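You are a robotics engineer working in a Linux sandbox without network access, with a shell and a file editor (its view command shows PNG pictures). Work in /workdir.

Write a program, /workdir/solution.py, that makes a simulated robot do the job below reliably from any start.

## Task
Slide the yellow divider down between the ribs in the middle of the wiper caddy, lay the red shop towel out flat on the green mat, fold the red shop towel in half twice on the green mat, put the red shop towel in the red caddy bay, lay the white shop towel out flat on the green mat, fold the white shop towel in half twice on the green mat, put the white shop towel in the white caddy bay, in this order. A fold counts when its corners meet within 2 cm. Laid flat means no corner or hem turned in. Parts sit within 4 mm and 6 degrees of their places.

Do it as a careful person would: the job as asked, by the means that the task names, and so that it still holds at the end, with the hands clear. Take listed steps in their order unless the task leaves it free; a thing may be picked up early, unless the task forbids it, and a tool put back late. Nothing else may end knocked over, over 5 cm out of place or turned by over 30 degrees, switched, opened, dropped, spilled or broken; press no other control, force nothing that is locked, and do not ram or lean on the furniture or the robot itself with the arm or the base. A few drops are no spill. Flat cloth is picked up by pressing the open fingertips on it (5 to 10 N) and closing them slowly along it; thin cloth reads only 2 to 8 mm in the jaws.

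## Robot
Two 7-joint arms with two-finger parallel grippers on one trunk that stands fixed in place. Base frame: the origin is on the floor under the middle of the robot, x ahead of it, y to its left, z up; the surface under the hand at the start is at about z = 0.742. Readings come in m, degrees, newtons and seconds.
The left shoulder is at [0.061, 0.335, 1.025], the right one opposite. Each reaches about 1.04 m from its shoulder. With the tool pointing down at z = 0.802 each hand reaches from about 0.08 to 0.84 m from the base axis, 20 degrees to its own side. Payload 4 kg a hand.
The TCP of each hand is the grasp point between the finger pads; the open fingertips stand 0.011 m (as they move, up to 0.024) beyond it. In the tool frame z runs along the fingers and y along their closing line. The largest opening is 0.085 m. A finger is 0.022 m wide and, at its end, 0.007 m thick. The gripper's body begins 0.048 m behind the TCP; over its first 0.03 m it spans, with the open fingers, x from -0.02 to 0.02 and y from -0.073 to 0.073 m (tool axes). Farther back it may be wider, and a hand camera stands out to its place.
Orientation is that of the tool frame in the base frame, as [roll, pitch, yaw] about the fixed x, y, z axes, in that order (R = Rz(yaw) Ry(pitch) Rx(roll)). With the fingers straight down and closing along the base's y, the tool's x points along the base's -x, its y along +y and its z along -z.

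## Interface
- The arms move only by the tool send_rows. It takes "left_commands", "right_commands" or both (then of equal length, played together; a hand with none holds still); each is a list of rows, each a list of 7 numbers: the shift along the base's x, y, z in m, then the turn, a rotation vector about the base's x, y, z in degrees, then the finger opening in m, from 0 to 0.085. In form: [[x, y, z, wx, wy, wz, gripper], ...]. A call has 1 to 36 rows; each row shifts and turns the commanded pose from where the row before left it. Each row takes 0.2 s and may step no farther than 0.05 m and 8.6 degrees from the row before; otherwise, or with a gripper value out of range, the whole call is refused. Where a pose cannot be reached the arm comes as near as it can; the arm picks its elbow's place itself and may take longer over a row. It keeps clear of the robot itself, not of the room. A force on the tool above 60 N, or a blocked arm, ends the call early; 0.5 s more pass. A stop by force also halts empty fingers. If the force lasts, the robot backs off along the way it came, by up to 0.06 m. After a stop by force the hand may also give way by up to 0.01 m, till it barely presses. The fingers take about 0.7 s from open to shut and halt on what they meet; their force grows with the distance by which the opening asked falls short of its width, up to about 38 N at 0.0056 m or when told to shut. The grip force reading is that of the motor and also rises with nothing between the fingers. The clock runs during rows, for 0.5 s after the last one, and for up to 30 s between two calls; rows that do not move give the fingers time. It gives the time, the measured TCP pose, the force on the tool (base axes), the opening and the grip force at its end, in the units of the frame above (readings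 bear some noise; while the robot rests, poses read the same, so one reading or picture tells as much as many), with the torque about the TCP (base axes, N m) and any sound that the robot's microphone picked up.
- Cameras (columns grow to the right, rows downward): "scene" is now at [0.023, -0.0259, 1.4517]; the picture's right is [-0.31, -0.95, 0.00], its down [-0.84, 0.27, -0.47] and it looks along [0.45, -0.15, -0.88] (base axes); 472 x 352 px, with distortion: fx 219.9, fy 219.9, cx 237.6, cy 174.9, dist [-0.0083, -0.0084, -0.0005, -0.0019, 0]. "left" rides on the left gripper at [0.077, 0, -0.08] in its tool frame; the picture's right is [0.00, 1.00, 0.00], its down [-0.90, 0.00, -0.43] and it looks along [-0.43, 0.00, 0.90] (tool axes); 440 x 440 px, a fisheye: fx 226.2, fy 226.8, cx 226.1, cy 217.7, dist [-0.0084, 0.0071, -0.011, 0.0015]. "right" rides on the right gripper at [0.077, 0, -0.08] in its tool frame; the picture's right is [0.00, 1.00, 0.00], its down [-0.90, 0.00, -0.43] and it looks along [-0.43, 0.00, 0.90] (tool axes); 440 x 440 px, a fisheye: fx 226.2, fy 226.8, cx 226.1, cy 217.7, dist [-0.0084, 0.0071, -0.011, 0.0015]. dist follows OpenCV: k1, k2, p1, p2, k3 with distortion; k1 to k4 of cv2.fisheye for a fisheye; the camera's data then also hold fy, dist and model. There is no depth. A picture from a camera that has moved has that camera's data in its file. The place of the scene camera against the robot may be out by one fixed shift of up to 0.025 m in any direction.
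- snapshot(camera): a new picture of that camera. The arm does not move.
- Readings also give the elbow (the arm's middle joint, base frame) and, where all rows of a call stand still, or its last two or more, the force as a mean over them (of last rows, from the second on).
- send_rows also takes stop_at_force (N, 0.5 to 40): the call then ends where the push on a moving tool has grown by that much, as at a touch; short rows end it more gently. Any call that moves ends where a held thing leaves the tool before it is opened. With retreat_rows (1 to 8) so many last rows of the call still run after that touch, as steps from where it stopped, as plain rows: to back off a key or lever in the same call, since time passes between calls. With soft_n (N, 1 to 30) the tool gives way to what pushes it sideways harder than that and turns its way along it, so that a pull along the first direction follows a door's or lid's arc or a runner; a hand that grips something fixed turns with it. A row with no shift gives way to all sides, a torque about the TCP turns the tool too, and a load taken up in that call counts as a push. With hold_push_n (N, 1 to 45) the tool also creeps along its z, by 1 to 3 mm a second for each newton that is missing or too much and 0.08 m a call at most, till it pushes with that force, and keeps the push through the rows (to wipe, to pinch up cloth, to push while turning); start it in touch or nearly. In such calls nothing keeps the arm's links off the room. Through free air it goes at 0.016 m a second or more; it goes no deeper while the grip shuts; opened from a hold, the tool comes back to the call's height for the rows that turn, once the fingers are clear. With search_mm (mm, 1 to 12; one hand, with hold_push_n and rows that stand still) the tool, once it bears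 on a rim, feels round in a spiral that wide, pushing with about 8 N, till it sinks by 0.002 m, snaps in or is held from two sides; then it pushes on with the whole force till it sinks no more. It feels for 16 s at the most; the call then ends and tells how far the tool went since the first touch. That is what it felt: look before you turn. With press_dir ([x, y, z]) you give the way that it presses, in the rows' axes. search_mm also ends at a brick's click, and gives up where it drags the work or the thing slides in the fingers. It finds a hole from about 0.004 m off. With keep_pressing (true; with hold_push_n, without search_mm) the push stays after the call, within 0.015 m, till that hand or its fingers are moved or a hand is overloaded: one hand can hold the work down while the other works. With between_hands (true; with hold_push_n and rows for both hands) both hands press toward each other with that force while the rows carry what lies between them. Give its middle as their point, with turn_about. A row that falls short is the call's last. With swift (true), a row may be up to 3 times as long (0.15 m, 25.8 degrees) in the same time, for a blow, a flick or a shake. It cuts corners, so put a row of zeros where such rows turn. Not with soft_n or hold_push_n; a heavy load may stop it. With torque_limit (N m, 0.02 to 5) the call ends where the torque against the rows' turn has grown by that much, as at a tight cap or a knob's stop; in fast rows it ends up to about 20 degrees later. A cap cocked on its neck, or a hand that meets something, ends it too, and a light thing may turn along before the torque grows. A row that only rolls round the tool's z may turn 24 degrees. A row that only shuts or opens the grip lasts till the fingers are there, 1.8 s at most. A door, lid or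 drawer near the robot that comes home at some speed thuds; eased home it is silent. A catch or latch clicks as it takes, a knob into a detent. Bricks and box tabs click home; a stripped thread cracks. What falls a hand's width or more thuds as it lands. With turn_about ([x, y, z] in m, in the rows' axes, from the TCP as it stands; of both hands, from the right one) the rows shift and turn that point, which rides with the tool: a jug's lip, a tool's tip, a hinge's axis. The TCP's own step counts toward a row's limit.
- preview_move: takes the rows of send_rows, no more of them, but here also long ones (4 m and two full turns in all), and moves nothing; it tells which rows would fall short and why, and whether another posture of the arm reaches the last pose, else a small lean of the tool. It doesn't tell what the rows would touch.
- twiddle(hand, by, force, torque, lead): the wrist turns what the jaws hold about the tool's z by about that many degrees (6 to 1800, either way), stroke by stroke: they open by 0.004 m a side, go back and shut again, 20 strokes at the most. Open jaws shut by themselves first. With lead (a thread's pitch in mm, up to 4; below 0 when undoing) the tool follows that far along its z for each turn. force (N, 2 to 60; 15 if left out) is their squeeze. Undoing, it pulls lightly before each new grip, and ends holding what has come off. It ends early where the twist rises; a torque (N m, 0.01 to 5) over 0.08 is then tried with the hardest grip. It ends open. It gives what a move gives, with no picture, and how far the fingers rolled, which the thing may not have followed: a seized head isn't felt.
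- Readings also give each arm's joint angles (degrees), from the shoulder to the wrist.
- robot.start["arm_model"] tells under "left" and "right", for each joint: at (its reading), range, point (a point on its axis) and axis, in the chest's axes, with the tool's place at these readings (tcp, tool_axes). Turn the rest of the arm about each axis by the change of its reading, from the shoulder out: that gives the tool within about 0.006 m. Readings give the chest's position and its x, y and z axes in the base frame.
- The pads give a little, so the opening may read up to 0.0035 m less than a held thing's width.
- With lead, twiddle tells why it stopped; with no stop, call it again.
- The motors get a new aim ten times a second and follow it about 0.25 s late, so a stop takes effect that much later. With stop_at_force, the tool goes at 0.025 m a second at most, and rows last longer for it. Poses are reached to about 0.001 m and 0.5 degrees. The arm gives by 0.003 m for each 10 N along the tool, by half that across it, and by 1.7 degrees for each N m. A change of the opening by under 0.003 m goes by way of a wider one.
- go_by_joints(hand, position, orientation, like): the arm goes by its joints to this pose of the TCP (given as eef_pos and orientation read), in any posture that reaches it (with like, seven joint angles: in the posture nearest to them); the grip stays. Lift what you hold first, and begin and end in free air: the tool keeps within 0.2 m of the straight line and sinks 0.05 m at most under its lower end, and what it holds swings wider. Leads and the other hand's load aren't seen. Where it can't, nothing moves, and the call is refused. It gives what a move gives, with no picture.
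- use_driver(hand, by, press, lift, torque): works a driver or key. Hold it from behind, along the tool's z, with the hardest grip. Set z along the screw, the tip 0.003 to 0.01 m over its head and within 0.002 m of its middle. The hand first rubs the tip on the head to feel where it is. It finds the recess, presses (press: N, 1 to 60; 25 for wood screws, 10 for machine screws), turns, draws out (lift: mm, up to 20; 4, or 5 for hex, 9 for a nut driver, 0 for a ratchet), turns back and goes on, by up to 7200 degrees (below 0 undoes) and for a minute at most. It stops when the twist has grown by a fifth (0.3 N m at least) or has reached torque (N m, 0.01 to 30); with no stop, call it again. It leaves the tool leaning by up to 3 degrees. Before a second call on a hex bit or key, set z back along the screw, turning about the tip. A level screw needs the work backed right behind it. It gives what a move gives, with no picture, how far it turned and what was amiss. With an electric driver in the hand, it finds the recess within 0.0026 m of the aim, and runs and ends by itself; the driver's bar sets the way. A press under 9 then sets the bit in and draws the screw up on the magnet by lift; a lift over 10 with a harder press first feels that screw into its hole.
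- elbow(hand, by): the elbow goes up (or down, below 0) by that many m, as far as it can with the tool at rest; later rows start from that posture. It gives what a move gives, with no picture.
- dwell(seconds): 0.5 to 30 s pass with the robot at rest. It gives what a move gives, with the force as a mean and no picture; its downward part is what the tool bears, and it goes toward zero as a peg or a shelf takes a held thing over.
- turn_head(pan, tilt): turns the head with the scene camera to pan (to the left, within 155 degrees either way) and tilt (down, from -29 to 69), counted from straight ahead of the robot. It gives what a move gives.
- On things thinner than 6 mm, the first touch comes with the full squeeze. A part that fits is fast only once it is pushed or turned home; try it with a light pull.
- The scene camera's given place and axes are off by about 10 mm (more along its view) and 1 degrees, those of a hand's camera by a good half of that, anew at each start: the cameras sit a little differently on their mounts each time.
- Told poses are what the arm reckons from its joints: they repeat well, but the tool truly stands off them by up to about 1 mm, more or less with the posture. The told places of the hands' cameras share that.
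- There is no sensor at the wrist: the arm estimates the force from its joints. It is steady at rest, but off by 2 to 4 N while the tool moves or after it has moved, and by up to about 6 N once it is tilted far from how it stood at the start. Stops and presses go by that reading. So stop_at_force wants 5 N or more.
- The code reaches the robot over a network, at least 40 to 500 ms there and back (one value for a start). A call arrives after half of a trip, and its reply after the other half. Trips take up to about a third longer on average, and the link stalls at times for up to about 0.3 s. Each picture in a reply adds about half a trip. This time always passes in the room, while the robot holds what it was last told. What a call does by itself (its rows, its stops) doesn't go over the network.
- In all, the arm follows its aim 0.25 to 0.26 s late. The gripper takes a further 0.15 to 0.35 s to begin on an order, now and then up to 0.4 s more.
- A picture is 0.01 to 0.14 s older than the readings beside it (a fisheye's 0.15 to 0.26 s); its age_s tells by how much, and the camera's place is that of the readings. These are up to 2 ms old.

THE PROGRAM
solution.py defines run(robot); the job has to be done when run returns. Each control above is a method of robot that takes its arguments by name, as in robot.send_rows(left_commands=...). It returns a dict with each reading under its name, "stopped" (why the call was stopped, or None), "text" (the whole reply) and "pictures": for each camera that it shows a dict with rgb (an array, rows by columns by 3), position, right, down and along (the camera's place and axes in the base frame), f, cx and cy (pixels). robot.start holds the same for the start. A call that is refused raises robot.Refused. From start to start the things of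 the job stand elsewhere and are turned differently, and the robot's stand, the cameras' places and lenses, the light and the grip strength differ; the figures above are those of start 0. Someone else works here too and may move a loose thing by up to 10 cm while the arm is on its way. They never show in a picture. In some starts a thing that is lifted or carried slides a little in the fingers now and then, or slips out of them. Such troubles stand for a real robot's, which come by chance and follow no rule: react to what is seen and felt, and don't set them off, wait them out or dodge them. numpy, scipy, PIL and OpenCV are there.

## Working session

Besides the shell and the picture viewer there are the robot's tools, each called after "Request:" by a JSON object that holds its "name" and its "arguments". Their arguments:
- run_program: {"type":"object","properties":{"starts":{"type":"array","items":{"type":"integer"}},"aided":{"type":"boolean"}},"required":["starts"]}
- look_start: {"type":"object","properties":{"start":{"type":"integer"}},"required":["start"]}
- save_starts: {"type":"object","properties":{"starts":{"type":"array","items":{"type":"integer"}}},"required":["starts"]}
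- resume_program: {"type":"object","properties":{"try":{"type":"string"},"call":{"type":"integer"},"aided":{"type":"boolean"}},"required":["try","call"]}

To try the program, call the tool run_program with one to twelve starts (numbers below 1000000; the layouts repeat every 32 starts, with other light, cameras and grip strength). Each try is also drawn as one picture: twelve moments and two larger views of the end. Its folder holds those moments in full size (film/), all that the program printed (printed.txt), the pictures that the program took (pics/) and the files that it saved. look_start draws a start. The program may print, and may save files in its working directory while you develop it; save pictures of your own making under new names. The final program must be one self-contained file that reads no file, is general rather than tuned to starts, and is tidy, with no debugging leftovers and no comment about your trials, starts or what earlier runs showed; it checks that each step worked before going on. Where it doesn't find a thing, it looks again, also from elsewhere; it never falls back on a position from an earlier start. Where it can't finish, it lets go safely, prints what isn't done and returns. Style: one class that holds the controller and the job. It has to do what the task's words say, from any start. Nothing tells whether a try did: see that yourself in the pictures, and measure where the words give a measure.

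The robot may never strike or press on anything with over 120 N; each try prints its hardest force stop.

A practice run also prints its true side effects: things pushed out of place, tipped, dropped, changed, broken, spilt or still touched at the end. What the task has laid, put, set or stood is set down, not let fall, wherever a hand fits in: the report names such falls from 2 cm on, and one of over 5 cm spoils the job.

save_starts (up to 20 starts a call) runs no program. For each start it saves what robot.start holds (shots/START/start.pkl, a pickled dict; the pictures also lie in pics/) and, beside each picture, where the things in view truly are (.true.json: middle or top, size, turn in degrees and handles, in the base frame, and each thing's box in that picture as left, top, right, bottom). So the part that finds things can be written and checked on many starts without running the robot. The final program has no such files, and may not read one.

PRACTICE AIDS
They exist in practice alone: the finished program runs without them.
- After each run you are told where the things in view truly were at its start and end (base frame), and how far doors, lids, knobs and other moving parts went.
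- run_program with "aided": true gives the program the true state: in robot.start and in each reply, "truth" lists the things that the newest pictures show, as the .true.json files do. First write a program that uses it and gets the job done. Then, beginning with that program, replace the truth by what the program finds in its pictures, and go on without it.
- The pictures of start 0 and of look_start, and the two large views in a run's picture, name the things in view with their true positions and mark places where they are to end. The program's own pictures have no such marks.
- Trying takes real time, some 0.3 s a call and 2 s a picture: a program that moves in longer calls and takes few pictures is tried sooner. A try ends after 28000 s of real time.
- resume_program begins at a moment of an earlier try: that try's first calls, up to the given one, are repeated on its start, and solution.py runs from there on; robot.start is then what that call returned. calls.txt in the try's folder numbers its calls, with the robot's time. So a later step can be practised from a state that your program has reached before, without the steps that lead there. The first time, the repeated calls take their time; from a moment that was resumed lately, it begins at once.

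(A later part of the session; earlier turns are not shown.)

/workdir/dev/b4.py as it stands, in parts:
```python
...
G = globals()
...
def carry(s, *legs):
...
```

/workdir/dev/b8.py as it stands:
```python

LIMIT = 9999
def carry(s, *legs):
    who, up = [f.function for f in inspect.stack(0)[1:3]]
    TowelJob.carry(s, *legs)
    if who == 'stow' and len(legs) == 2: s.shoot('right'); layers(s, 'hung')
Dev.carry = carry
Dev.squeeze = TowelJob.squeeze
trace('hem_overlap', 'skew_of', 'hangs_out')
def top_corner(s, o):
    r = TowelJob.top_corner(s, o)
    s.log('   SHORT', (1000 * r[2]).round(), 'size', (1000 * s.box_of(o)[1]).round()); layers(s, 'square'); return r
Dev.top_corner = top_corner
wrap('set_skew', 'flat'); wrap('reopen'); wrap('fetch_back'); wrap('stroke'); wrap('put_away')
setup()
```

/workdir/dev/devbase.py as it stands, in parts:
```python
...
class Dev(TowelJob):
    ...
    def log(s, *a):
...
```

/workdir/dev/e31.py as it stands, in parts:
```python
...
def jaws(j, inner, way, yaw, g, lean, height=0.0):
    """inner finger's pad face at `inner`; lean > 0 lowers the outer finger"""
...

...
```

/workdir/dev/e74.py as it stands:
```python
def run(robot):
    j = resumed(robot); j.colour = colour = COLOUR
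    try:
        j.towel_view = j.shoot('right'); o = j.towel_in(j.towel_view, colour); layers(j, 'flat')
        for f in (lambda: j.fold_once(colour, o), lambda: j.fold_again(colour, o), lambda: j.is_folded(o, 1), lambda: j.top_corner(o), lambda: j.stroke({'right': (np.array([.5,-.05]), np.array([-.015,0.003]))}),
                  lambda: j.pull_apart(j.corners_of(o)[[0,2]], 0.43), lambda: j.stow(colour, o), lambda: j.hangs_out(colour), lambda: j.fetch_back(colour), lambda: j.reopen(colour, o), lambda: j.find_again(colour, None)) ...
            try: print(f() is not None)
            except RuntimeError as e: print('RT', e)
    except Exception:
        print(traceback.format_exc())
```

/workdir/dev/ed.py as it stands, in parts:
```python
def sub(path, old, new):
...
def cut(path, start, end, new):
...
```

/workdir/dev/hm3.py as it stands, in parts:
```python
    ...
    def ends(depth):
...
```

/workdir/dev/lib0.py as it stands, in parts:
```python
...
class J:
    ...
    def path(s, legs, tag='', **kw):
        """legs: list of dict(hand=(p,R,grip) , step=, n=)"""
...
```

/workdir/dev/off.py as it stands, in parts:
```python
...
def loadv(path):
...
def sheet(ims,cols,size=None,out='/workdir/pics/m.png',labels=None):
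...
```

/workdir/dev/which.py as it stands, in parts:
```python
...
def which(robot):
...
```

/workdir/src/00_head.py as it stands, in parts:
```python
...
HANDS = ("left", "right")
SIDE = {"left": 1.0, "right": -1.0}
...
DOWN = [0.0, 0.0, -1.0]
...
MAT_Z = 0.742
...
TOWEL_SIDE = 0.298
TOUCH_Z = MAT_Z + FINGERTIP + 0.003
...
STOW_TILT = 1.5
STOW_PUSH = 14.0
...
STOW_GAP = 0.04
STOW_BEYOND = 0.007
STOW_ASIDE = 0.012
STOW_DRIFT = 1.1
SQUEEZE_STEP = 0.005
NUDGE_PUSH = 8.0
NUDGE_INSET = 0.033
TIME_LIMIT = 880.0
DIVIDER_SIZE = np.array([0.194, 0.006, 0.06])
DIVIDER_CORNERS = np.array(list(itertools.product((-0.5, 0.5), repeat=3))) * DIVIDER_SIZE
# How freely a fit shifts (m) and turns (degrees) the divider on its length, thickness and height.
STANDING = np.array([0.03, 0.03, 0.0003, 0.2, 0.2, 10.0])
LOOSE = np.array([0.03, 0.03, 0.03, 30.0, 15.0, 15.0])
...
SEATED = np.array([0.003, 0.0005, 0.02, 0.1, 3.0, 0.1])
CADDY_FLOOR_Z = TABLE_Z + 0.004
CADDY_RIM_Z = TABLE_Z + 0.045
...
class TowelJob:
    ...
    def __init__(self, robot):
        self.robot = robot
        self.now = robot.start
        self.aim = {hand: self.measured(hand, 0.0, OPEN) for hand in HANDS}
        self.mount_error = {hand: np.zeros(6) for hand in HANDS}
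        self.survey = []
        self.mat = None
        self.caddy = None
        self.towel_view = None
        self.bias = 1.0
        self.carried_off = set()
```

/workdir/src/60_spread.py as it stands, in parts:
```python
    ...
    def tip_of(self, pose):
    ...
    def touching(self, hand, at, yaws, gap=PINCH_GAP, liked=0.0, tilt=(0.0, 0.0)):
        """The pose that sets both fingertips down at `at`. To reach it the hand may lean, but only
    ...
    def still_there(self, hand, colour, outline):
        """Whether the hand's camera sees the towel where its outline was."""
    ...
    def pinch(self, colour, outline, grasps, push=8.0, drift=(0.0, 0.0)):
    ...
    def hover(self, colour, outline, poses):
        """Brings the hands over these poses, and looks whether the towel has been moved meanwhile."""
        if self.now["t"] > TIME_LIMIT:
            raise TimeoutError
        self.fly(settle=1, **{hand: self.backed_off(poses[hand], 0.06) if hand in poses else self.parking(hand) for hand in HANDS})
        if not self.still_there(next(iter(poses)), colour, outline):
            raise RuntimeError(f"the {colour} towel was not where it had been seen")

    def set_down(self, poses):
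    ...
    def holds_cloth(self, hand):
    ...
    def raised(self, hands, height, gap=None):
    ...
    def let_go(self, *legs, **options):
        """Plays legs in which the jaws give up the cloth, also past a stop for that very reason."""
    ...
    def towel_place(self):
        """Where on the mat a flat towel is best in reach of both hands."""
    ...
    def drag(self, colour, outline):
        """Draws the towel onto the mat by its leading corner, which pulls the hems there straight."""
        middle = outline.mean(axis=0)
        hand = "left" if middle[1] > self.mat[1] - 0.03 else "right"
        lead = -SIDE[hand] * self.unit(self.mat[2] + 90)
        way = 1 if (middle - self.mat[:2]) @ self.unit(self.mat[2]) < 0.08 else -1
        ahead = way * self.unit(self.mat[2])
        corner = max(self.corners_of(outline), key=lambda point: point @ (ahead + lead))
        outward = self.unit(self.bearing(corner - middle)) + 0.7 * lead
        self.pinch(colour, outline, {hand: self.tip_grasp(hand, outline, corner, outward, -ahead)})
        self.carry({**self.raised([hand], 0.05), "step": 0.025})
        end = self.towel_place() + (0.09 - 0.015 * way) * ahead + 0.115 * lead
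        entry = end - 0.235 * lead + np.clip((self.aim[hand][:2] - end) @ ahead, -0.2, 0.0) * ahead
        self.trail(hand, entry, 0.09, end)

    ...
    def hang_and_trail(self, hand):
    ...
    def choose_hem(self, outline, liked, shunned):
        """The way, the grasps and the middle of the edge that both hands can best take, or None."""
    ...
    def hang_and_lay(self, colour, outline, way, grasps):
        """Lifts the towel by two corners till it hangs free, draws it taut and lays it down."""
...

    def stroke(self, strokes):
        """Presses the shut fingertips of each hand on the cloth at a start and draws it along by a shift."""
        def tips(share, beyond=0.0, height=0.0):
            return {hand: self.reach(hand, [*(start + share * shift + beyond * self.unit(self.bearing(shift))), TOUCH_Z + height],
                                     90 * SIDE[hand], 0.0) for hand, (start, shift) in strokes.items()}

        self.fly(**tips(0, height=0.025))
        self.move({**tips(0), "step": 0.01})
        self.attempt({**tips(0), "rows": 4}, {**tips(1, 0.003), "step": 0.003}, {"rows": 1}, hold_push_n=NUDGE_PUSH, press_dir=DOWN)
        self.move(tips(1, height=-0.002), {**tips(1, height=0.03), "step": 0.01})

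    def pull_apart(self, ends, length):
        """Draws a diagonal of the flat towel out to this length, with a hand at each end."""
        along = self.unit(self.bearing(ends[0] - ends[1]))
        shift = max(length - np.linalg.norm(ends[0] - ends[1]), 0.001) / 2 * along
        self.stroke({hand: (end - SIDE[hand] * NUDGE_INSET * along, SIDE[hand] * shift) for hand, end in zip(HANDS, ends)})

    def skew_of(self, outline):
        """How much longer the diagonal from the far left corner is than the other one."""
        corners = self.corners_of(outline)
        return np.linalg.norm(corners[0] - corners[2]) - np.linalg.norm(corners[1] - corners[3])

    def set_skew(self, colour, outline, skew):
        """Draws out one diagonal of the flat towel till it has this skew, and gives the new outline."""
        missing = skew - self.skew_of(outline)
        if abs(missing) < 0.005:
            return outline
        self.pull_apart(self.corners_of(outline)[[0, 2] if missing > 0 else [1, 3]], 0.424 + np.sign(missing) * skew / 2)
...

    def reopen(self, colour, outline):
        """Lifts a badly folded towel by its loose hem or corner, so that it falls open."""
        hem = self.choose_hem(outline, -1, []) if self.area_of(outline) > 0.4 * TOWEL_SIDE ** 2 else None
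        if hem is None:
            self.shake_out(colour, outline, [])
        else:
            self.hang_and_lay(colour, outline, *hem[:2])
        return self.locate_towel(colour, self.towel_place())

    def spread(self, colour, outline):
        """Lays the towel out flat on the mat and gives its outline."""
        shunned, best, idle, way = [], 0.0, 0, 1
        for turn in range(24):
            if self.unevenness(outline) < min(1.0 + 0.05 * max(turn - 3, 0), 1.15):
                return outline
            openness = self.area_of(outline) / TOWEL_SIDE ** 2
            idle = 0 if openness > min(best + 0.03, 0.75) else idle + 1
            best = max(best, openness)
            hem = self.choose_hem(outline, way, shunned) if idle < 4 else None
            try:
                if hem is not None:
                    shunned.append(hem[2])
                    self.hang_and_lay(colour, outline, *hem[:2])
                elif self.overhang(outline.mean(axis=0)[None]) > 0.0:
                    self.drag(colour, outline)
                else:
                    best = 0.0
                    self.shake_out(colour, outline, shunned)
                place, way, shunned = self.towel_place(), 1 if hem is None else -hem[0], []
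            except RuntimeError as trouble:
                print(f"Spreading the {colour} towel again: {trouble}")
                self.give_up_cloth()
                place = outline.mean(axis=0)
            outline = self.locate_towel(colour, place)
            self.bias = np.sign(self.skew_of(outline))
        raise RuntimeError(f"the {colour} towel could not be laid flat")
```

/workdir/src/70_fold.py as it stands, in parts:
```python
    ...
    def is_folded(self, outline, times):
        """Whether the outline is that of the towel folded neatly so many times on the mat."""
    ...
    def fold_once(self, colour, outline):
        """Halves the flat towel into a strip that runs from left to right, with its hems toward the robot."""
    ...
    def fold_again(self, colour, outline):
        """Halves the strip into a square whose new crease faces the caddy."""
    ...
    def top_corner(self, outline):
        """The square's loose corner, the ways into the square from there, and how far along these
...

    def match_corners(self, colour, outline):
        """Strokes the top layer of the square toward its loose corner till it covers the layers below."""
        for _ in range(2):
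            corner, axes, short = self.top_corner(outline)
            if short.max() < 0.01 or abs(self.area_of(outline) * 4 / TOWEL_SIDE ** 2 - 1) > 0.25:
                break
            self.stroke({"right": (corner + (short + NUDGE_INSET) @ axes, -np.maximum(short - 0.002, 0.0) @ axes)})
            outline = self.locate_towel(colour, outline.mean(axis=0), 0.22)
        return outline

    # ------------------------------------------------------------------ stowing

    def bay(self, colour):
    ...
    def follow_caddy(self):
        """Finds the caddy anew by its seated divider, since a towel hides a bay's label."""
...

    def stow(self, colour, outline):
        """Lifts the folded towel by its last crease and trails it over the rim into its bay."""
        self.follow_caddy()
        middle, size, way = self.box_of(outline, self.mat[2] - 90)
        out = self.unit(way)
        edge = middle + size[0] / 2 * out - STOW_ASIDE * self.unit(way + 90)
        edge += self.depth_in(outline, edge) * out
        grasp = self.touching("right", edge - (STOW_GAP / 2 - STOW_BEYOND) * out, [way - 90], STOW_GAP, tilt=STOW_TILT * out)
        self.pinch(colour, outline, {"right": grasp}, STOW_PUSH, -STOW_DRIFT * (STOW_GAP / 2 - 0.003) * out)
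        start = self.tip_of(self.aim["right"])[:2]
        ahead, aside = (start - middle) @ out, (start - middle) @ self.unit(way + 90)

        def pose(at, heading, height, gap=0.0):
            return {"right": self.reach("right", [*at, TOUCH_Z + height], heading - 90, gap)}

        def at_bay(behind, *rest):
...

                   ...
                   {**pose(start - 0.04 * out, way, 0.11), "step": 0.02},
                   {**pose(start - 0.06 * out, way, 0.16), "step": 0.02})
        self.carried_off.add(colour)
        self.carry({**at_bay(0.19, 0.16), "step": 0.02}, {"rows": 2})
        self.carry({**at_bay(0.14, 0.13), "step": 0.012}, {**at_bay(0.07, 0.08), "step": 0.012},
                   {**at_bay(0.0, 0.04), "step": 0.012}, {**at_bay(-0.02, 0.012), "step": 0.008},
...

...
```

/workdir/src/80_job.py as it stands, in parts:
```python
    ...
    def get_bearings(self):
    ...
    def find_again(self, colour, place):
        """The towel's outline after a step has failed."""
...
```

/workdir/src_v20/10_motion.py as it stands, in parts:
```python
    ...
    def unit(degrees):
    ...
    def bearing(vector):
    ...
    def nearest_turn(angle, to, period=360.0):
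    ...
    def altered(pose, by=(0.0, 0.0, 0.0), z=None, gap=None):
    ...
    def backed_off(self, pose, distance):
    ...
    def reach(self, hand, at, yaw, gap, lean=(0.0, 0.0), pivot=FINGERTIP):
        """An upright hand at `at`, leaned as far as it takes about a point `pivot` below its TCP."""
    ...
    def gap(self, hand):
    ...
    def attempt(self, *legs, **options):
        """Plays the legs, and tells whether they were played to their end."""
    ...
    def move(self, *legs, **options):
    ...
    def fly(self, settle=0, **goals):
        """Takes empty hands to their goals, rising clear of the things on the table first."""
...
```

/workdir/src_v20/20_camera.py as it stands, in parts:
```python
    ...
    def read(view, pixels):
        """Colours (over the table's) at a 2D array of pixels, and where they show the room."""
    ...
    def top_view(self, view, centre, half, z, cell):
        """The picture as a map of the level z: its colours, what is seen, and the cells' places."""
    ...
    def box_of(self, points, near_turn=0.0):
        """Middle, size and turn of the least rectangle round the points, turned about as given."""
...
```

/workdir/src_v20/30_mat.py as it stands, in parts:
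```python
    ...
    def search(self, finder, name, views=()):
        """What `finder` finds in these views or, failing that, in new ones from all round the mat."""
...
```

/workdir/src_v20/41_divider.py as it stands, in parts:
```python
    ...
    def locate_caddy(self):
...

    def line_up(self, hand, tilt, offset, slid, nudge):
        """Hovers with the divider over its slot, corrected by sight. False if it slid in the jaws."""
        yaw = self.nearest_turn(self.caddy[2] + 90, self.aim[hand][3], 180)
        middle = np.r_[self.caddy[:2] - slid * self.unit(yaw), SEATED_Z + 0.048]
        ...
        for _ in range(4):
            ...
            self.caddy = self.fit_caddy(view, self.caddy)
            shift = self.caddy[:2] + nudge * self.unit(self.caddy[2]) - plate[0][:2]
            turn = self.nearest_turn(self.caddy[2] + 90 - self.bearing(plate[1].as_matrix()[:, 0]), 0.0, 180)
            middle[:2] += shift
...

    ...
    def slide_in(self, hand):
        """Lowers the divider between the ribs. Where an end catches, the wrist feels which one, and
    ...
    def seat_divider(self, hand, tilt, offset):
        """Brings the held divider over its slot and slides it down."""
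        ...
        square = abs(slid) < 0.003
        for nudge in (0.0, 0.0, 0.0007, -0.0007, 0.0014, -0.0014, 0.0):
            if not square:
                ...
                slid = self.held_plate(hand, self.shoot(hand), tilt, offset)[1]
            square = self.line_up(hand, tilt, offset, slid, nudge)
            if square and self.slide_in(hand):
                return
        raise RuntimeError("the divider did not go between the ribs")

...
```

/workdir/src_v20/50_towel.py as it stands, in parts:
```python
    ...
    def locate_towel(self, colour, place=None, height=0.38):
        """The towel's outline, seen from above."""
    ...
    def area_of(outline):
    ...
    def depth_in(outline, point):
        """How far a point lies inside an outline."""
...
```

View /workdir/pics/m.png

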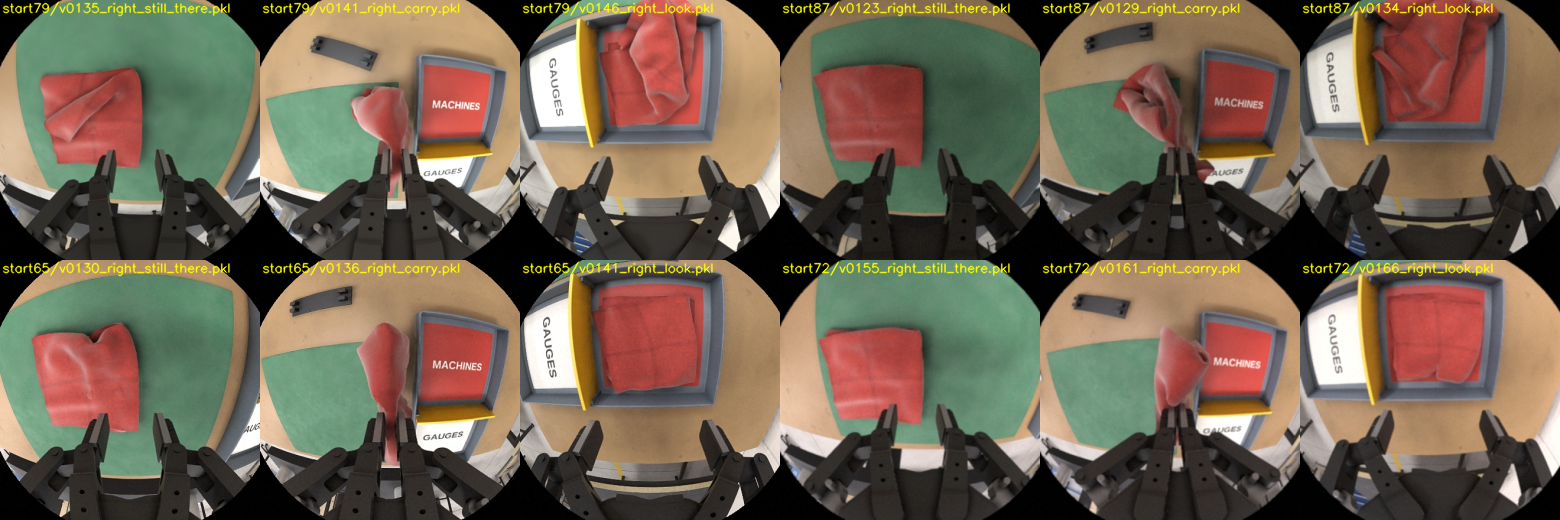

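```bash
cd /workdir; python3 - <<'EOF'
import glob,re
for d in sorted(glob.glob('runs/09[5-8]_*')):
    try: L=open(d+'/log.txt').read().split('\n')
    except: continue
    on=False
    for l in L:
        if 'DO fold_again' in l: on=True; g=[]; ho=None; first=True
        if not on: continue
        if 'hem_overlap' in l: ho=l.split('=')[-1]
        if re.search(r'take_hold|halve|carry<',l) and 'gap=' in l: g.append(('H' if 'take_hold' in l else 'c')+'/'.join(re.findall(r'gap=([\d.]+)',l)))
        m=re.match(r'\s+TRUTH seen (\w+)',l)
        if m: c=m.group(1)[0]
        if 'PHASE F2' in l or 'PHASE square' in l or 'TROUBLE in fold_again' in l:
            on=False
            if g: print(d[5:],c,l.split()[3],ho,[x for x in g if x[0]=='H'][-1:] if 0 else ' '.join(g[:5]))
EOF
ls -ld --time-style=full-iso runs/09[0-4]_* | awk '{print $7,$9}' | cut -c1-8,19- | sort | awk '{k=substr($2,1,8); if(k!=p)print; p=k}'; tail -2 runs/092_start1/calls.txt runs/093_*/calls.txt; grep -n "PHASE F2" runs/095_start3/log.txt runs/097_start2/log.txt runs/096_start2/log.txt runs/095_start5/log.txt runs/095_start14/log.txt runs/097_start16/log.txt runs/091_start5/log.txt -B3 | grep "t=\|PHASE\|shoot" | cut -c1-120
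```

```text
095_start0 r 14 None H2.1/2.1 c2.1/2.1 c2.1/2.1 c2.1/2.1 c21.3/20.6
095_start1 r 31 None H2.0/2.3 c2.0/2.3 c2.0/2.0 c2.0/2.0 c20.8/21.1
095_start13 w 69 None H1.1/1.9 H0.8/1.9 H2.4 c2.4/1.9 c2.4/1.9
095_start14 w 29 None H3.5/1.5 H2.0 c2.0/1.5 c2.0/1.5 c2.0/1.5
095_start15 r 166 None H2.0/1.5 c2.0/1.5 c2.0/1.5 c2.0/1.5 c20.4/21.1
095_start16 w 20 None H3.5/3.3 c3.5/3.3 c3.3/3.3 c3.3/3.3 c21.6/21.1
095_start17 r 18 None H2.5/2.1 c2.5/2.1 c2.1/2.1 c2.1/2.1 c20.7/20.7
095_start2 w 48 None H2.9/4.0 H2.3 c2.3/2.3 c2.3/2.3 c2.3/2.3
095_start3 w 23 None H4.0/1.6 H3.2 H2.4 c2.4/1.6 c2.4/1.6
095_start5 w 30 None H3.1/2.7 H2.0 c3.1/2.0 c3.1/2.0 c3.1/2.0
095_start7 r 17 None H2.3/1.9 c2.3/1.9 c2.3/1.9 c2.3/1.9 c21.3/21.7
095_start9 w 84 None H1.6/1.9 c1.6/1.9 c1.6/1.9 c1.6/2.4 c21.6/21.1
096_start0 r 20  0.0065 H3.2/2.1 H2.1 c2.1/2.1 c2.1/1.8 c2.1/1.8
096_start1 r 16  0.0040 H2.0/1.7 c2.0/1.7 c2.0/1.7 c2.0/1.7 c21.1/20.8
096_start14 w 16  0.0010 H3.2/1.5 H2.5 c2.5/1.5 c2.5/1.5 c2.5/1.5
096_start15 r 29  0.0070 H3.2/1.5 H1.5 c1.5/1.5 c1.5/1.5 c1.5/1.5
096_start16 w 21  0.0070 H3.3/4.4 H2.9/3.3 c2.4/3.3 c2.4/3.3 c2.4/3.3
096_start17 r 20  0.0045 H2.5/2.1 c2.5/2.1 c2.5/2.1 c2.5/2.1 c20.7/21.3
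096_start2 w 24  0.0060 H2.3/1.6 c2.3/1.6 c2.0/1.6 c2.3/1.6 c21.6/20.9
096_start23 r 14  0.0080 H3.2/1.5 H2.4 c2.4/1.5 c2.4/1.5 c2.4/1.5
096_start5 w 28  0.0020 H2.7/1.7 H2.4 c2.4/1.7 c2.4/1.7 c2.4/1.7
096_start7 r 12  0.0050 H2.3/1.9 c2.3/1.9 c2.3/1.9 c2.3/1.9 c20.9/21.7
097_start0 r 19  0.0055 H2.8/1.8 H2.1 c2.1/1.8 c2.1/1.8 c2.1/1.8
097_start1 r 12  0.0055 H0.0/1.7 H2.6 c2.6/1.7 c2.6/1.7 c2.6/1.7
097_start14 w 175  0.0055 H2.0/1.5 c2.0/1.5 c2.0/1.5 c2.0/1.5 c20.8/20.8
097_start16 w 21  0.0070 H2.4/2.0 c2.4/2.0 c2.4/2.0 c2.4/2.0 c21.6/20.9
097_start17 r 28  0.0080 H2.5/2.1 H2.1 c2.5/2.1 c2.5/2.1 c2.5/1.5
097_start19 w 168  0.0035 H2.1/2.1 c2.1/2.1 c2.1/2.1 c2.1/2.1 c20.7/20.7
097_start2 w 22  0.0030 H3.2/2.0 H2.3 c2.3/2.0 c2.3/2.0 c2.3/2.0
097_start23 r 19  0.0050 H2.8/1.5 H2.0 c2.0/1.5 c2.0/1.5 c2.0/2.0
097_start27 r 32  0.0065 H4.7/2.5 H2.8 c2.5/2.5 c2.5/2.5 c2.5/2.5
097_start5 w 22  0.0045 H3.1/1.7 H2.4 c2.4/1.7 c2.4/1.7 c2.4/1.7
097_start7 r 66  0.0065 H1.9/1.9 c1.9/1.9 c1.9/1.9 c1.9/1.9 c20.5/20.5
097_start9 w 24  0.0070 H2.4/1.9 c2.4/1.9 c1.9/1.6 c1.9/1.9 c21.1/20.8
098_start64 w the  0.0050 H2.5/1.9 H1.5 c2.5/1.5 c2.5/1.5
098_start64 r 83  0.0040 H1.9/3.7 H3.1 c1.9/2.5 c1.9/2.5 c1.9/2.5
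098_start65 r 11  0.0065 H2.4/1.6 c2.4/1.6 c2.4/1.6 c2.4/1.6 c21.1/21.1
098_start65 w 35  0.0065 H3.5/1.9 H1.9 c1.9/1.9 c1.9/1.9 c1.9/1.9
098_start70 r 50  0.0045 H1.6/1.6 c1.6/1.6 c1.6/1.6 c1.6/1.6 c20.8/20.4
098_start71 r 21  0.0060 H2.4/2.0 c2.4/2.0 c2.4/2.0 c2.4/2.0 c21.6/21.1
098_start71 w 23  0.0080 H2.4/2.0 c2.4/2.0 c2.4/2.0 c2.4/2.0 c21.1/20.9
098_start72 r 13  0.0055 H1.9/1.6 c1.9/1.6 c1.9/1.6 c1.9/1.6 c21.1/20.8
098_start72 w 22  0.0060 H2.4/1.6 c2.4/1.6 c1.9/1.6 c1.9/1.6 c20.3/20.8
098_start73 r 21  0.0050 H3.2/2.0 H2.0/2.0 c2.0/2.0 c2.0/2.0 c2.0/2.0
098_start73 w 27  -0.0010 H2.7/2.0 H2.4 c2.4/2.0 c2.4/2.0 c2.4/2.0
098_start78 r 18  0.0040 H3.6/1.5 H2.9 c2.9/1.5 c2.9/1.5 c2.9/1.5
098_start78 w 224  -0.0015 H1.5/2.1 H2.1 c1.5/2.1 c1.5/2.1 c1.5/2.1
098_start79 r 13  0.0040 H3.1/2.0 H2.5 c2.5/2.0 c2.5/1.7 c2.5/2.0
098_start79 r 64  0.0020 H2.0/2.0 c2.0/2.0 c2.0/2.0 c2.0/2.0 c21.3/20.4
098_start82 r 33  0.0090 H2.0/1.6 c2.0/1.6 c2.0/1.6 c2.0/1.6 c20.9/20.3
098_start82 w 27  0.0085 H2.0/1.6 c2.0/1.6 c2.0/1.6 c2.0/1.6 c21.2/21.2
098_start86 r 17  0.0040 H2.4/1.6 c2.4/1.6 c2.4/1.6 c2.4/1.6 c20.8/20.8
098_start86 w 24  -0.0005 H2.0/1.6 c2.0/1.6 c2.0/1.6 c2.0/1.6 c20.8/20.4
098_start86 w 39  0.0020 H2.4/2.0 c2.4/2.0 c2.0/2.0 c2.0/2.0 c20.8/20.8
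098_start87 r 15  0.0025 H1.9/1.5 c1.9/1.5 c1.9/1.5 c1.9/1.5 c20.9/20.5
11:15:09 runs/090_start6
11:34:54 runs/091_start14
11:55:52 runs/092_start1
12:11:19 runs/093_start3
12:27:48 runs/094_start0
runs/095_start3/log.txt-128-[97] t=278.0 fly<look | l17 [0.4503, 0.5502, 1.0119] F=[2.1, 0.4, 1.0] gap=85.3 g=0.1 j7=117
runs/095_start3/log.txt-129-[98] shoot right look
runs/095_start3/log.txt:131:   PHASE F2 max 23 x [-12  -4   6  10] y [ -4   2   2   0] z [  1   3   3   4] at [450 -14] 
runs/097_start2/log.txt-134-[99] t=228.4 fly<look | l17 [0.4497, 0.5505, 1.0114] F=[0.4, -1.2, -2.1] gap=85.1 g=0.0 j7=1
runs/097_start2/log.txt-135-[100] shoot right look
runs/097_start2/log.txt:137:   PHASE F2 max 22 x [-10  -2   0  12] y [ -2   4  -8   4] z [  3   5   4   3] at [460 -16] 
runs/096_start2/log.txt-116-[85] t=195.0 fly<look | l17 [0.4498, 0.5507, 1.0122] F=[0.1, -0.2, -1.0] gap=84.8 g=0.1 j7=1
runs/096_start2/log.txt-117-[86] shoot right look
runs/096_start2/log.txt:119:   PHASE F2 max 24 x [ -4  -7  -5  17] y [ -6   6  -4   6] z [  1   4   4   4] at [450 -18] 
runs/095_start5/log.txt-136-[105] t=248.2 fly<look | l17 [0.4507, 0.5518, 1.0125] F=[0.9, -0.4, -0.2] gap=85.3 g=0.0 j7=
runs/095_start5/log.txt-137-[106] shoot right look
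runs/095_start5/log.txt:139:   PHASE F2 max 30 x [-15 -11  14  11] y [ -6  -0   4   2] z [  1   3   3   3] at [460 -12] 
runs/095_start14/log.txt-132-[101] t=252.1 fly<look | l17 [0.4502, 0.5497, 1.0126] F=[-2.6, 0.1, -0.4] gap=85.3 g=0.3 j7
runs/095_start14/log.txt-133-[102] shoot right look
runs/095_start14/log.txt:135:   PHASE F2 max 29 x [-13  -5   3  15] y [ -5   2   2   1] z [  1   3   3   3] at [456  11]
runs/097_start16/log.txt-132-[97] t=246.4 fly<look | l17 [0.4493, 0.5515, 1.0117] F=[-0.7, 0.4, -1.1] gap=84.7 g=0.1 j7=
runs/097_start16/log.txt-133-[98] shoot right look
runs/097_start16/log.txt:135:   PHASE F2 max 21 x [-11  -5   5  10] y [ -6   3   6  -2] z [  2   4   2   4] at [455 -12]
runs/091_start5/log.txt-141-[107] t=260.2 fly<look | l17 [0.4494, 0.5499, 1.0114] F=[0.4, -0.1, -0.3] gap=85.3 g=0.0 j7=
runs/091_start5/log.txt-142-[108] shoot right look
runs/091_start5/log.txt:144:   PHASE F2 max 20 x [-10  -7   8   9] y [ -4  -0   4  -0] z [  6   6   5   6] at [457 -10] tail: option used in invalid context -- 2
```

```bash
cd /workdir && python3 - <<'EOF'
import sys,re; sys.path.insert(0,'/workdir/dev')
from off import *
ims=[];lab=[]
for s,t0 in ((70,450),(82,540),(65,550),(73,600)):
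    d='runs/098_start%d'%s; t=0; k=0
    for l in open(d+'/log.txt'):
        m=re.match(r'\[(\d+)\] t=([\d.]+)',l)
        if m: t=float(m.group(2))
        m=re.match(r'\[(\d+)\] shoot (\w+) look',l)
        if m: n=m
        m=re.match(r'\s+TRUTH seen (\w+)',l)
        if m and t>t0 and k<10:
            k+=1; c=m.group(1)
            j,v=loadv(glob.glob(d+'/v%04d_*look*.pkl'%int(n.group(1)))[0])
            half=0.26; cell=2*half/200
            rgb,seen,pl=j.top_view(v,j.mat,half,MAT_Z,cell); im=np.ascontiguousarray(np.clip(rgb[::-1,::-1]*(1.2 if c=='red' else 0.9),0,255).astype(np.uint8))
            for p in v['truth'][c+' shop towel']['own_corners']: cv2.circle(im,(int(199-(p[1]-j.mat[1]+half)/cell),int(199-(p[0]-j.mat[0]+half)/cell)),3,(255,255,0) if c=='red' else (255,0,0),-1)
            ims.append(im); lab.append('%d %d'%(s,t))
    while len(ims)%10: ims.append(ims[-1]*0); lab.append('')
sheet(ims,10,size=170,labels=lab)
EOF
grep -n "TROUBLE in fold_again" -B8 runs/098_start87/log.txt | sed -n 1,10p | cut -c1-170
```

```text
312-[227] t=579.7 fly<look | l6 [0.4503, 0.5506, 1.0121] F=[0.7, -2.3, 0.1] gap=85.1 g=0.1 j7=90 | r6 [0.5195, -0.2376, 0.9618] F=[-0.4, -0.4, 0.1] gap=84.7 g=0.0 j7=60
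313-[228] shoot right look
314-   TRUTH seen red [[0.439, -0.326, 0.743], [0.442, -0.326, 0.744], [0.437, -0.029, 0.744], [0.439, -0.028, 0.743]] open 0.51 top 0.757
315-   PHASE F1 max 3 x [  3  -0  -0  -2] y [-149 -149 149 148] z [  2   1   1   2] at [439 -177] top 0.757 0.51 gap 85.1 84.7
316-   >> is_folded(<(440, 2)>, 1) = True
317-   DO fold_again t 579.7
318-[229] t=585.1 fly<hover | l21 [0.4137, -0.1765, 0.8218] F=[1.7, -0.3, 1.3] gap=45.2 g=0.1 j7=68 | r21 [0.5693, -0.1716, 0.8271] F=[0.3, 0.4, -0.2] gap=44.8 g=0.1 j7=-
319-[230] shoot left still_there
320:   TROUBLE in fold_again the red towel was not where it had been seen
321-[231] t=586.8 let_go<give_up_cloth | l3 [0.4137, -0.1764, 0.822] F=[1.1, -0.7, 1.0] gap=45.2 g=0.0 j7=68 | r3 [0.5694, -0.1717, 0.8273] F=[-0.2, 0.4, -1.0] gap=44.8 g
```

View /workdir/pics/m.png

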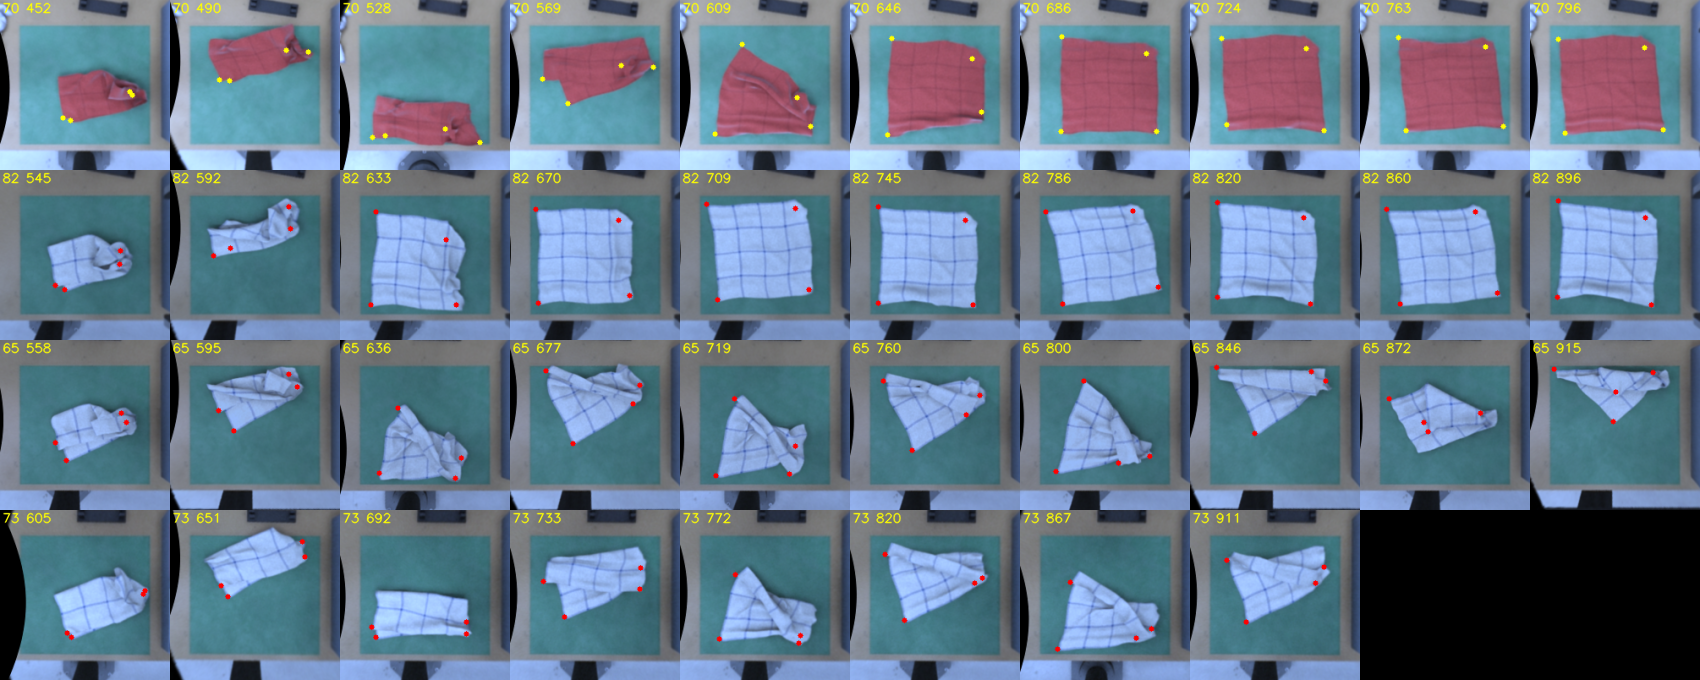

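```bash
cd /workdir && cp -r src src_v21 && python3 - <<'EOF'
import sys; sys.path.insert(0,'dev')
from ed import *
sub('00_head.py','NUDGE_PUSH = 8.0\nNUDGE_INSET = 0.033\n','NUDGE_PUSH = 8.0\nNUDGE_GAP = 0.05\nNUDGE_PIN = 0.005\nNUDGE_TILT = 1.5\nSTOW_LIFT = 0.16\nALL_LAYERS = (0.00215, 0.004)\n')
sub('00_head.py','''        self.carried_off = set()
''','''        self.carried_off = set()
        self.slot_misses = 0
        self.doubted = np.zeros(2)
''')
# pull_apart on its own again
cut('60_spread.py','    def stroke(self','    def skew_of','''    def pull_apart(self, ends, length):
        """Presses a fingertip on each end of a diagonal and draws it out to this length."""
        along = self.unit(self.bearing(ends[0] - ends[1]))
        stroke = (length - np.linalg.norm(ends[0] - ends[1])) / 2

        def tips(out, height=0.0):
            return {hand: self.reach(hand, [*(end + SIDE[hand] * (out - 0.033) * along), TOUCH_Z + height], 90 * SIDE[hand], 0.0)
                    for hand, end in zip(HANDS, ends)}

        self.fly(**tips(0.0, 0.025))
        self.move({**tips(0.0), "step": 0.01})
        self.attempt({**tips(0.0), "rows": 4}, {**tips(stroke + 0.003), "step": 0.003}, {"rows": 1},
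                     hold_push_n=8, press_dir=DOWN)
        self.move({**tips(stroke, -0.002)}, {**tips(stroke, 0.03), "step": 0.01})

''')
sub('60_spread.py','''        if not self.still_there(next(iter(poses)), colour, outline):
''','''        middle = outline.mean(axis=0)
        if np.linalg.norm(middle - self.doubted) > 0.004 and not self.still_there(next(iter(poses)), colour, outline):
            self.doubted = middle
''')
cut('60_spread.py','    def reopen','    def spread','''    def reopen(self, colour, outline):
        """Lifts a badly folded towel by its loose hem or by its top layer, so that it falls open."""
        hem = self.choose_hem(outline, -1, []) if self.area_of(outline) > 0.4 * TOWEL_SIDE ** 2 else None
        if hem is None:
            middle = outline.mean(axis=0)
            at = middle + max(self.depth_in(outline, middle) - 0.04, 0.0) * self.unit(self.mat[2] + 90)
            self.pinch(colour, outline, {"left": self.touching("left", at, [0.0, 180.0])}, 6.0)
            self.carry({**self.raised(["left"], 0.15), "step": 0.03})
            self.hang_and_trail("left")
        else:
            self.hang_and_lay(colour, outline, *hem[:2])
        return self.locate_towel(colour, self.towel_place())

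''')
cut('70_fold.py','    def match_corners','    # ------------------------------------------------------------------ stowing','''    def slide_top(self, start, along, stroke):
        """Holds the lower layers' hems at `start` down with one finger, while the other one stands
        farther `along` on the top layer and draws it back by the stroke."""
        def straddling(gap):
            return {"right": self.touching("right", start + (NUDGE_PIN + gap / 2) * along, [self.bearing(along) - 90], gap,
                                           tilt=-NUDGE_TILT * along)}

        gaps = NUDGE_GAP - np.linspace(0.0, stroke, max(int(stroke / 0.004), 1) + 1)
        self.fly(right=self.backed_off(straddling(NUDGE_GAP)["right"], 0.04))
        self.set_down(straddling(NUDGE_GAP))
        self.attempt({**straddling(NUDGE_GAP), "rows": 4}, *map(straddling, gaps[1:]), {"rows": 3},
                     hold_push_n=NUDGE_PUSH, press_dir=DOWN)
        self.let_go({**self.raised(["right"], 0.03), "step": 0.008})

    def match_corners(self, colour, outline):
        """Slides the top layer of the square toward its loose corner till it covers the layers below."""
        for _ in range(3):
            corner, axes, short = self.top_corner(outline)
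            if short.max() < 0.011 or abs(self.area_of(outline) * 4 / TOWEL_SIDE ** 2 - 1) > 0.25:
                break
            way = np.argmax(short)
            self.slide_top(corner + (short[1 - way] + 0.022) * axes[1 - way], axes[way], min(short[way] - 0.002, 0.025))
            outline = self.locate_towel(colour, outline.mean(axis=0), 0.22)
        return outline

''')
cut('70_fold.py','    def stow(self','        start = self.tip_of(self.aim["right"])[:2]','''    def pinch_square(self, colour, outline):
        """Takes the folded towel by its last crease, with one finger coming in over the mat. Where the
        jaws do not read all four layers, they let go and take it at another spot. Gives its middle
        and the bearing of that crease."""
        for aside in STOW_ASIDE + np.array([0.0, -0.015, 0.01]):
            if self.holds_cloth("right"):
                out = self.unit(self.aim["right"][3] + 90)
                self.let_go({"right": self.altered(self.aim["right"], by=0.018 * out, gap=0.03), "rows": 5, "ramp": True},
                            {"right": self.altered(self.aim["right"], by=[*(0.024 * out), 0.04], gap=0.03), "step": 0.01})
                outline = self.locate_towel(colour, outline.mean(axis=0), 0.22)
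            middle, size, way = self.box_of(outline, self.mat[2] - 90)
            out = self.unit(way)
            edge = middle + size[0] / 2 * out - aside * self.unit(way + 90)
            edge += self.depth_in(outline, edge) * out
            grasp = self.touching("right", edge - (STOW_GAP / 2 - STOW_BEYOND) * out, [way - 90], STOW_GAP, tilt=STOW_TILT * out)
            self.pinch(colour, outline, {"right": grasp}, STOW_PUSH, -STOW_DRIFT * (STOW_GAP / 2 - 0.003) * out)
            if ALL_LAYERS[0] < self.gap("right") < ALL_LAYERS[1]:
                break
        return middle, way

    def stow(self, colour, outline):
        """Lifts the folded towel by its last crease and trails it over the rim into its bay."""
        self.follow_caddy()
        middle, way = self.pinch_square(colour, outline)
        out = self.unit(way)
''')
sub('70_fold.py','way, 0.16), "step"','way, STOW_LIFT), "step"')
sub('70_fold.py','at_bay(0.19, 0.16)','at_bay(0.19, STOW_LIFT)')
sub('70_fold.py','at_bay(0.14, 0.13)','at_bay(0.14, 0.05 + STOW_LIFT / 2)')
# divider: search round the slot after misses
sub('41_divider.py','''    def line_up(self, hand, tilt, offset, slid, nudge):
        """Hovers with the divider over its slot, corrected by sight. False if it slid in the jaws."""
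''','''    def line_up(self, hand, tilt, offset, slid):
        """Hovers with the divider over its slot, corrected by sight; after misses the aim wanders a
        little across, along and round. False if the divider slid in the jaws."""
        wander = SLOT_WANDER * np.sin(max(self.slot_misses - 1, 0) * np.array([2.4, 0.9, 1.5]))
''')
sub('41_divider.py','''            shift = self.caddy[:2] + nudge * self.unit(self.caddy[2]) - plate[0][:2]
            turn = self.nearest_turn(self.caddy[2] + 90 - ''','''            shift = self.caddy[:2] + wander[:2] @ [self.unit(self.caddy[2]), self.unit(self.caddy[2] + 90)] - plate[0][:2]
            turn = self.nearest_turn(self.caddy[2] + 90 + wander[2] - ''')
sub('41_divider.py','for nudge in (0.0, 0.0, 0.0007, -0.0007, 0.0014, -0.0014, 0.0):','for _ in range(7):')
sub('41_divider.py','''            square = self.line_up(hand, tilt, offset, slid, nudge)
            if square and self.slide_in(hand):
                return
''','''            if self.line_up(hand, tilt, offset, slid):
                if self.slide_in(hand):
                    return
                self.slot_misses += 1
            square = False
''')
sub('00_head.py','CADDY_FLOOR_Z =','SLOT_WANDER = np.array([0.0013, 0.0009, 0.6])\nCADDY_FLOOR_Z =')
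EOF
sed -i "s/ wrap('stroke');/ wrap('slide_top'); wrap('pinch_square', 'taken');/" dev/b8.py
cat > dev/b9.py <<'EOF'

Dev.follow_caddy = lambda s: None
def run(robot):
    global LIMIT
    j = Dev(robot); k = BATCH.index(which(robot)) if which(robot) in BATCH else 0; colour = j.colour = 'red' if which(robot) in RED else 'white'
    picked = {name: v[(k // every) % len(v)] for name, (every, v) in VARY.items()}; G.update(picked)
    for n in picked:
        if n.startswith('SET'): G.update(picked[n])
    j.log('   VAR', picked)
    try:
        LIMIT = FIRST
        j.get_bearings(); j.locate_caddy()
        o = j.spread(colour, j.locate_towel(colour))
        o = j.fold_once(colour, o)
        ok = j.is_folded(o, 1)
        if ok: o = j.fold_again(colour, o); j.is_folded(o, 2); ok = j.box_of(o)[1].max() < 0.185
        LIMIT = LAST
        if (which(robot) in REOPEN or not ok) and j.robot.t < LAST - 50: j.spread(colour, j.reopen(colour, o))
        elif ok and j.robot.t < LAST: j.stow(colour, o)
    except Exception:
        j.log(traceback.format_exc())
EOF
cat > dev/var.py <<'EOF'
BATCH = [2,9,14,5,19,16,1,7,22,3,13,18]
RED = []
REOPEN = [2,7,16]
FIRST, LAST = 165, 340
def N(g, t, p, f): return dict(NUDGE_GAP=g, NUDGE_TILT=t, NUDGE_PIN=p, NUDGE_PUSH=f)
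VARY = dict(SET1=(1, [N(0.05, 1.5, 0.005, 8), N(0.05, 0.5, -0.001, 8), N(0.04, 3.0, 0.006, 12), N(0.07, 1.0, 0.006, 8)]),
            SET2=(1, [dict(STOW_ASIDE=0.012, STOW_LIFT=0.125), dict(STOW_ASIDE=0.026, STOW_LIFT=0.16), dict(STOW_ASIDE=0.022, STOW_LIFT=0.125)]))
EOF
python3 - <<'EOF'
s=open('/workdir/dev/e74.py').read()
s=s.replace("lambda: j.stroke({'right': (np.array([.5,-.05]), np.array([-.015,0.003]))})","lambda: j.slide_top(np.array([.45,-.03]), np.array([1.,0.]), 0.018), lambda: j.slide_top(np.array([.47,-.01]), np.array([0.,-1.]), 0.018), lambda: j.pinch_square(colour, o), lambda: j.reopen(colour, o.mean(axis=0) + (o - o.mean(axis=0)) / 2)")
s=s.replace("    try:\n        j.towel","    j.follow_caddy = lambda: None\n    try:\n        j.towel").replace("lambda: j.find_again(colour, None)","lambda: j.seat_divider('right', 0, 0)")
open('/workdir/dev/e74.py','w').write(s)
EOF
./mk.sh dev/state.py dev/b4.py dev/b8.py dev/e74.py dev/args.py /tmp/m.py && python3 dev/mock.py runs/070_start1/v0078* 2>&1 | tail -22; ./mk.sh dev/b4.py dev/b8.py dev/b9.py dev/var.py; python3 -c "import solution"; cat dev/which.py | head -20
```

```text
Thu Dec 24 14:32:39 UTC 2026
10
True
True
True
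True
False
False
True
RT the red towel was not where it had been seen
False
False
True
False
True
RT the divider is not in the hand
mock time 182
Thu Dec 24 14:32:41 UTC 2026
STARTS = {0: [0.4483, 0.1056, 1.0644], 1: [0.4152, 0.1977, 1.0816], 2: [0.4117, 0.2041, 1.0783], 3: [0.4648, 0.2818, 1.075], 4: [0.4865, 0.2421, 1.0557], 5: [0.5036, 0.203, 0.9941], 6: [0.4649, 0.2811, 1.0601], 7: [0.4351, 0.15, 1.0672], 8: [0.5326, 0.1048, 1.007], 9: [0.505, 0.2755, 1.0309], 10: [0.507, 0.1956, 1.0284], 11: [0.4424, 0.1254, 1.0382], 12: [0.4249, 0.1749, 1.0634], 13: [0.4826, 0.2495, 1.0455], 14: [0.5162, 0.3409, 0.9929], 15: [0.5327, 0.1052, 1.0098], 16: [0.4899, 0.2349, 1.0527], 17: [0.422, 0.1827, 1.0804], 18: [0.5272, 0.1305, 0.9813], 19: [0.4273, 0.169, 1.0799], 20: [0.4764, 0.2627, 1.0024], 21: [0.5089, 0.1896, 0.9987], 22: [0.4901, 0.2345, 1.0525], 23: [0.3744, 0.0352, 1.012], 24: [0.5093, 0.1885, 1.0417], 25: [0.5026, 0.2041, 1.0075], 26: [0.4301, 0.1629, 1.0677], 27: [0.4487, 0.1005, 1.0349], 28: [0.5146, 0.1744, 1.0076], 29: [0.4425, 0.1242, 1.0508], 30: [0.4855, 0.2443, 1.05], 31: [0.469, 0.2756, 1.0458]}
def which(robot):
    p = np.array(robot.start['left_eef_pos'])
    return min(STARTS, key=lambda k: np.linalg.norm(p - STARTS[k]))
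```

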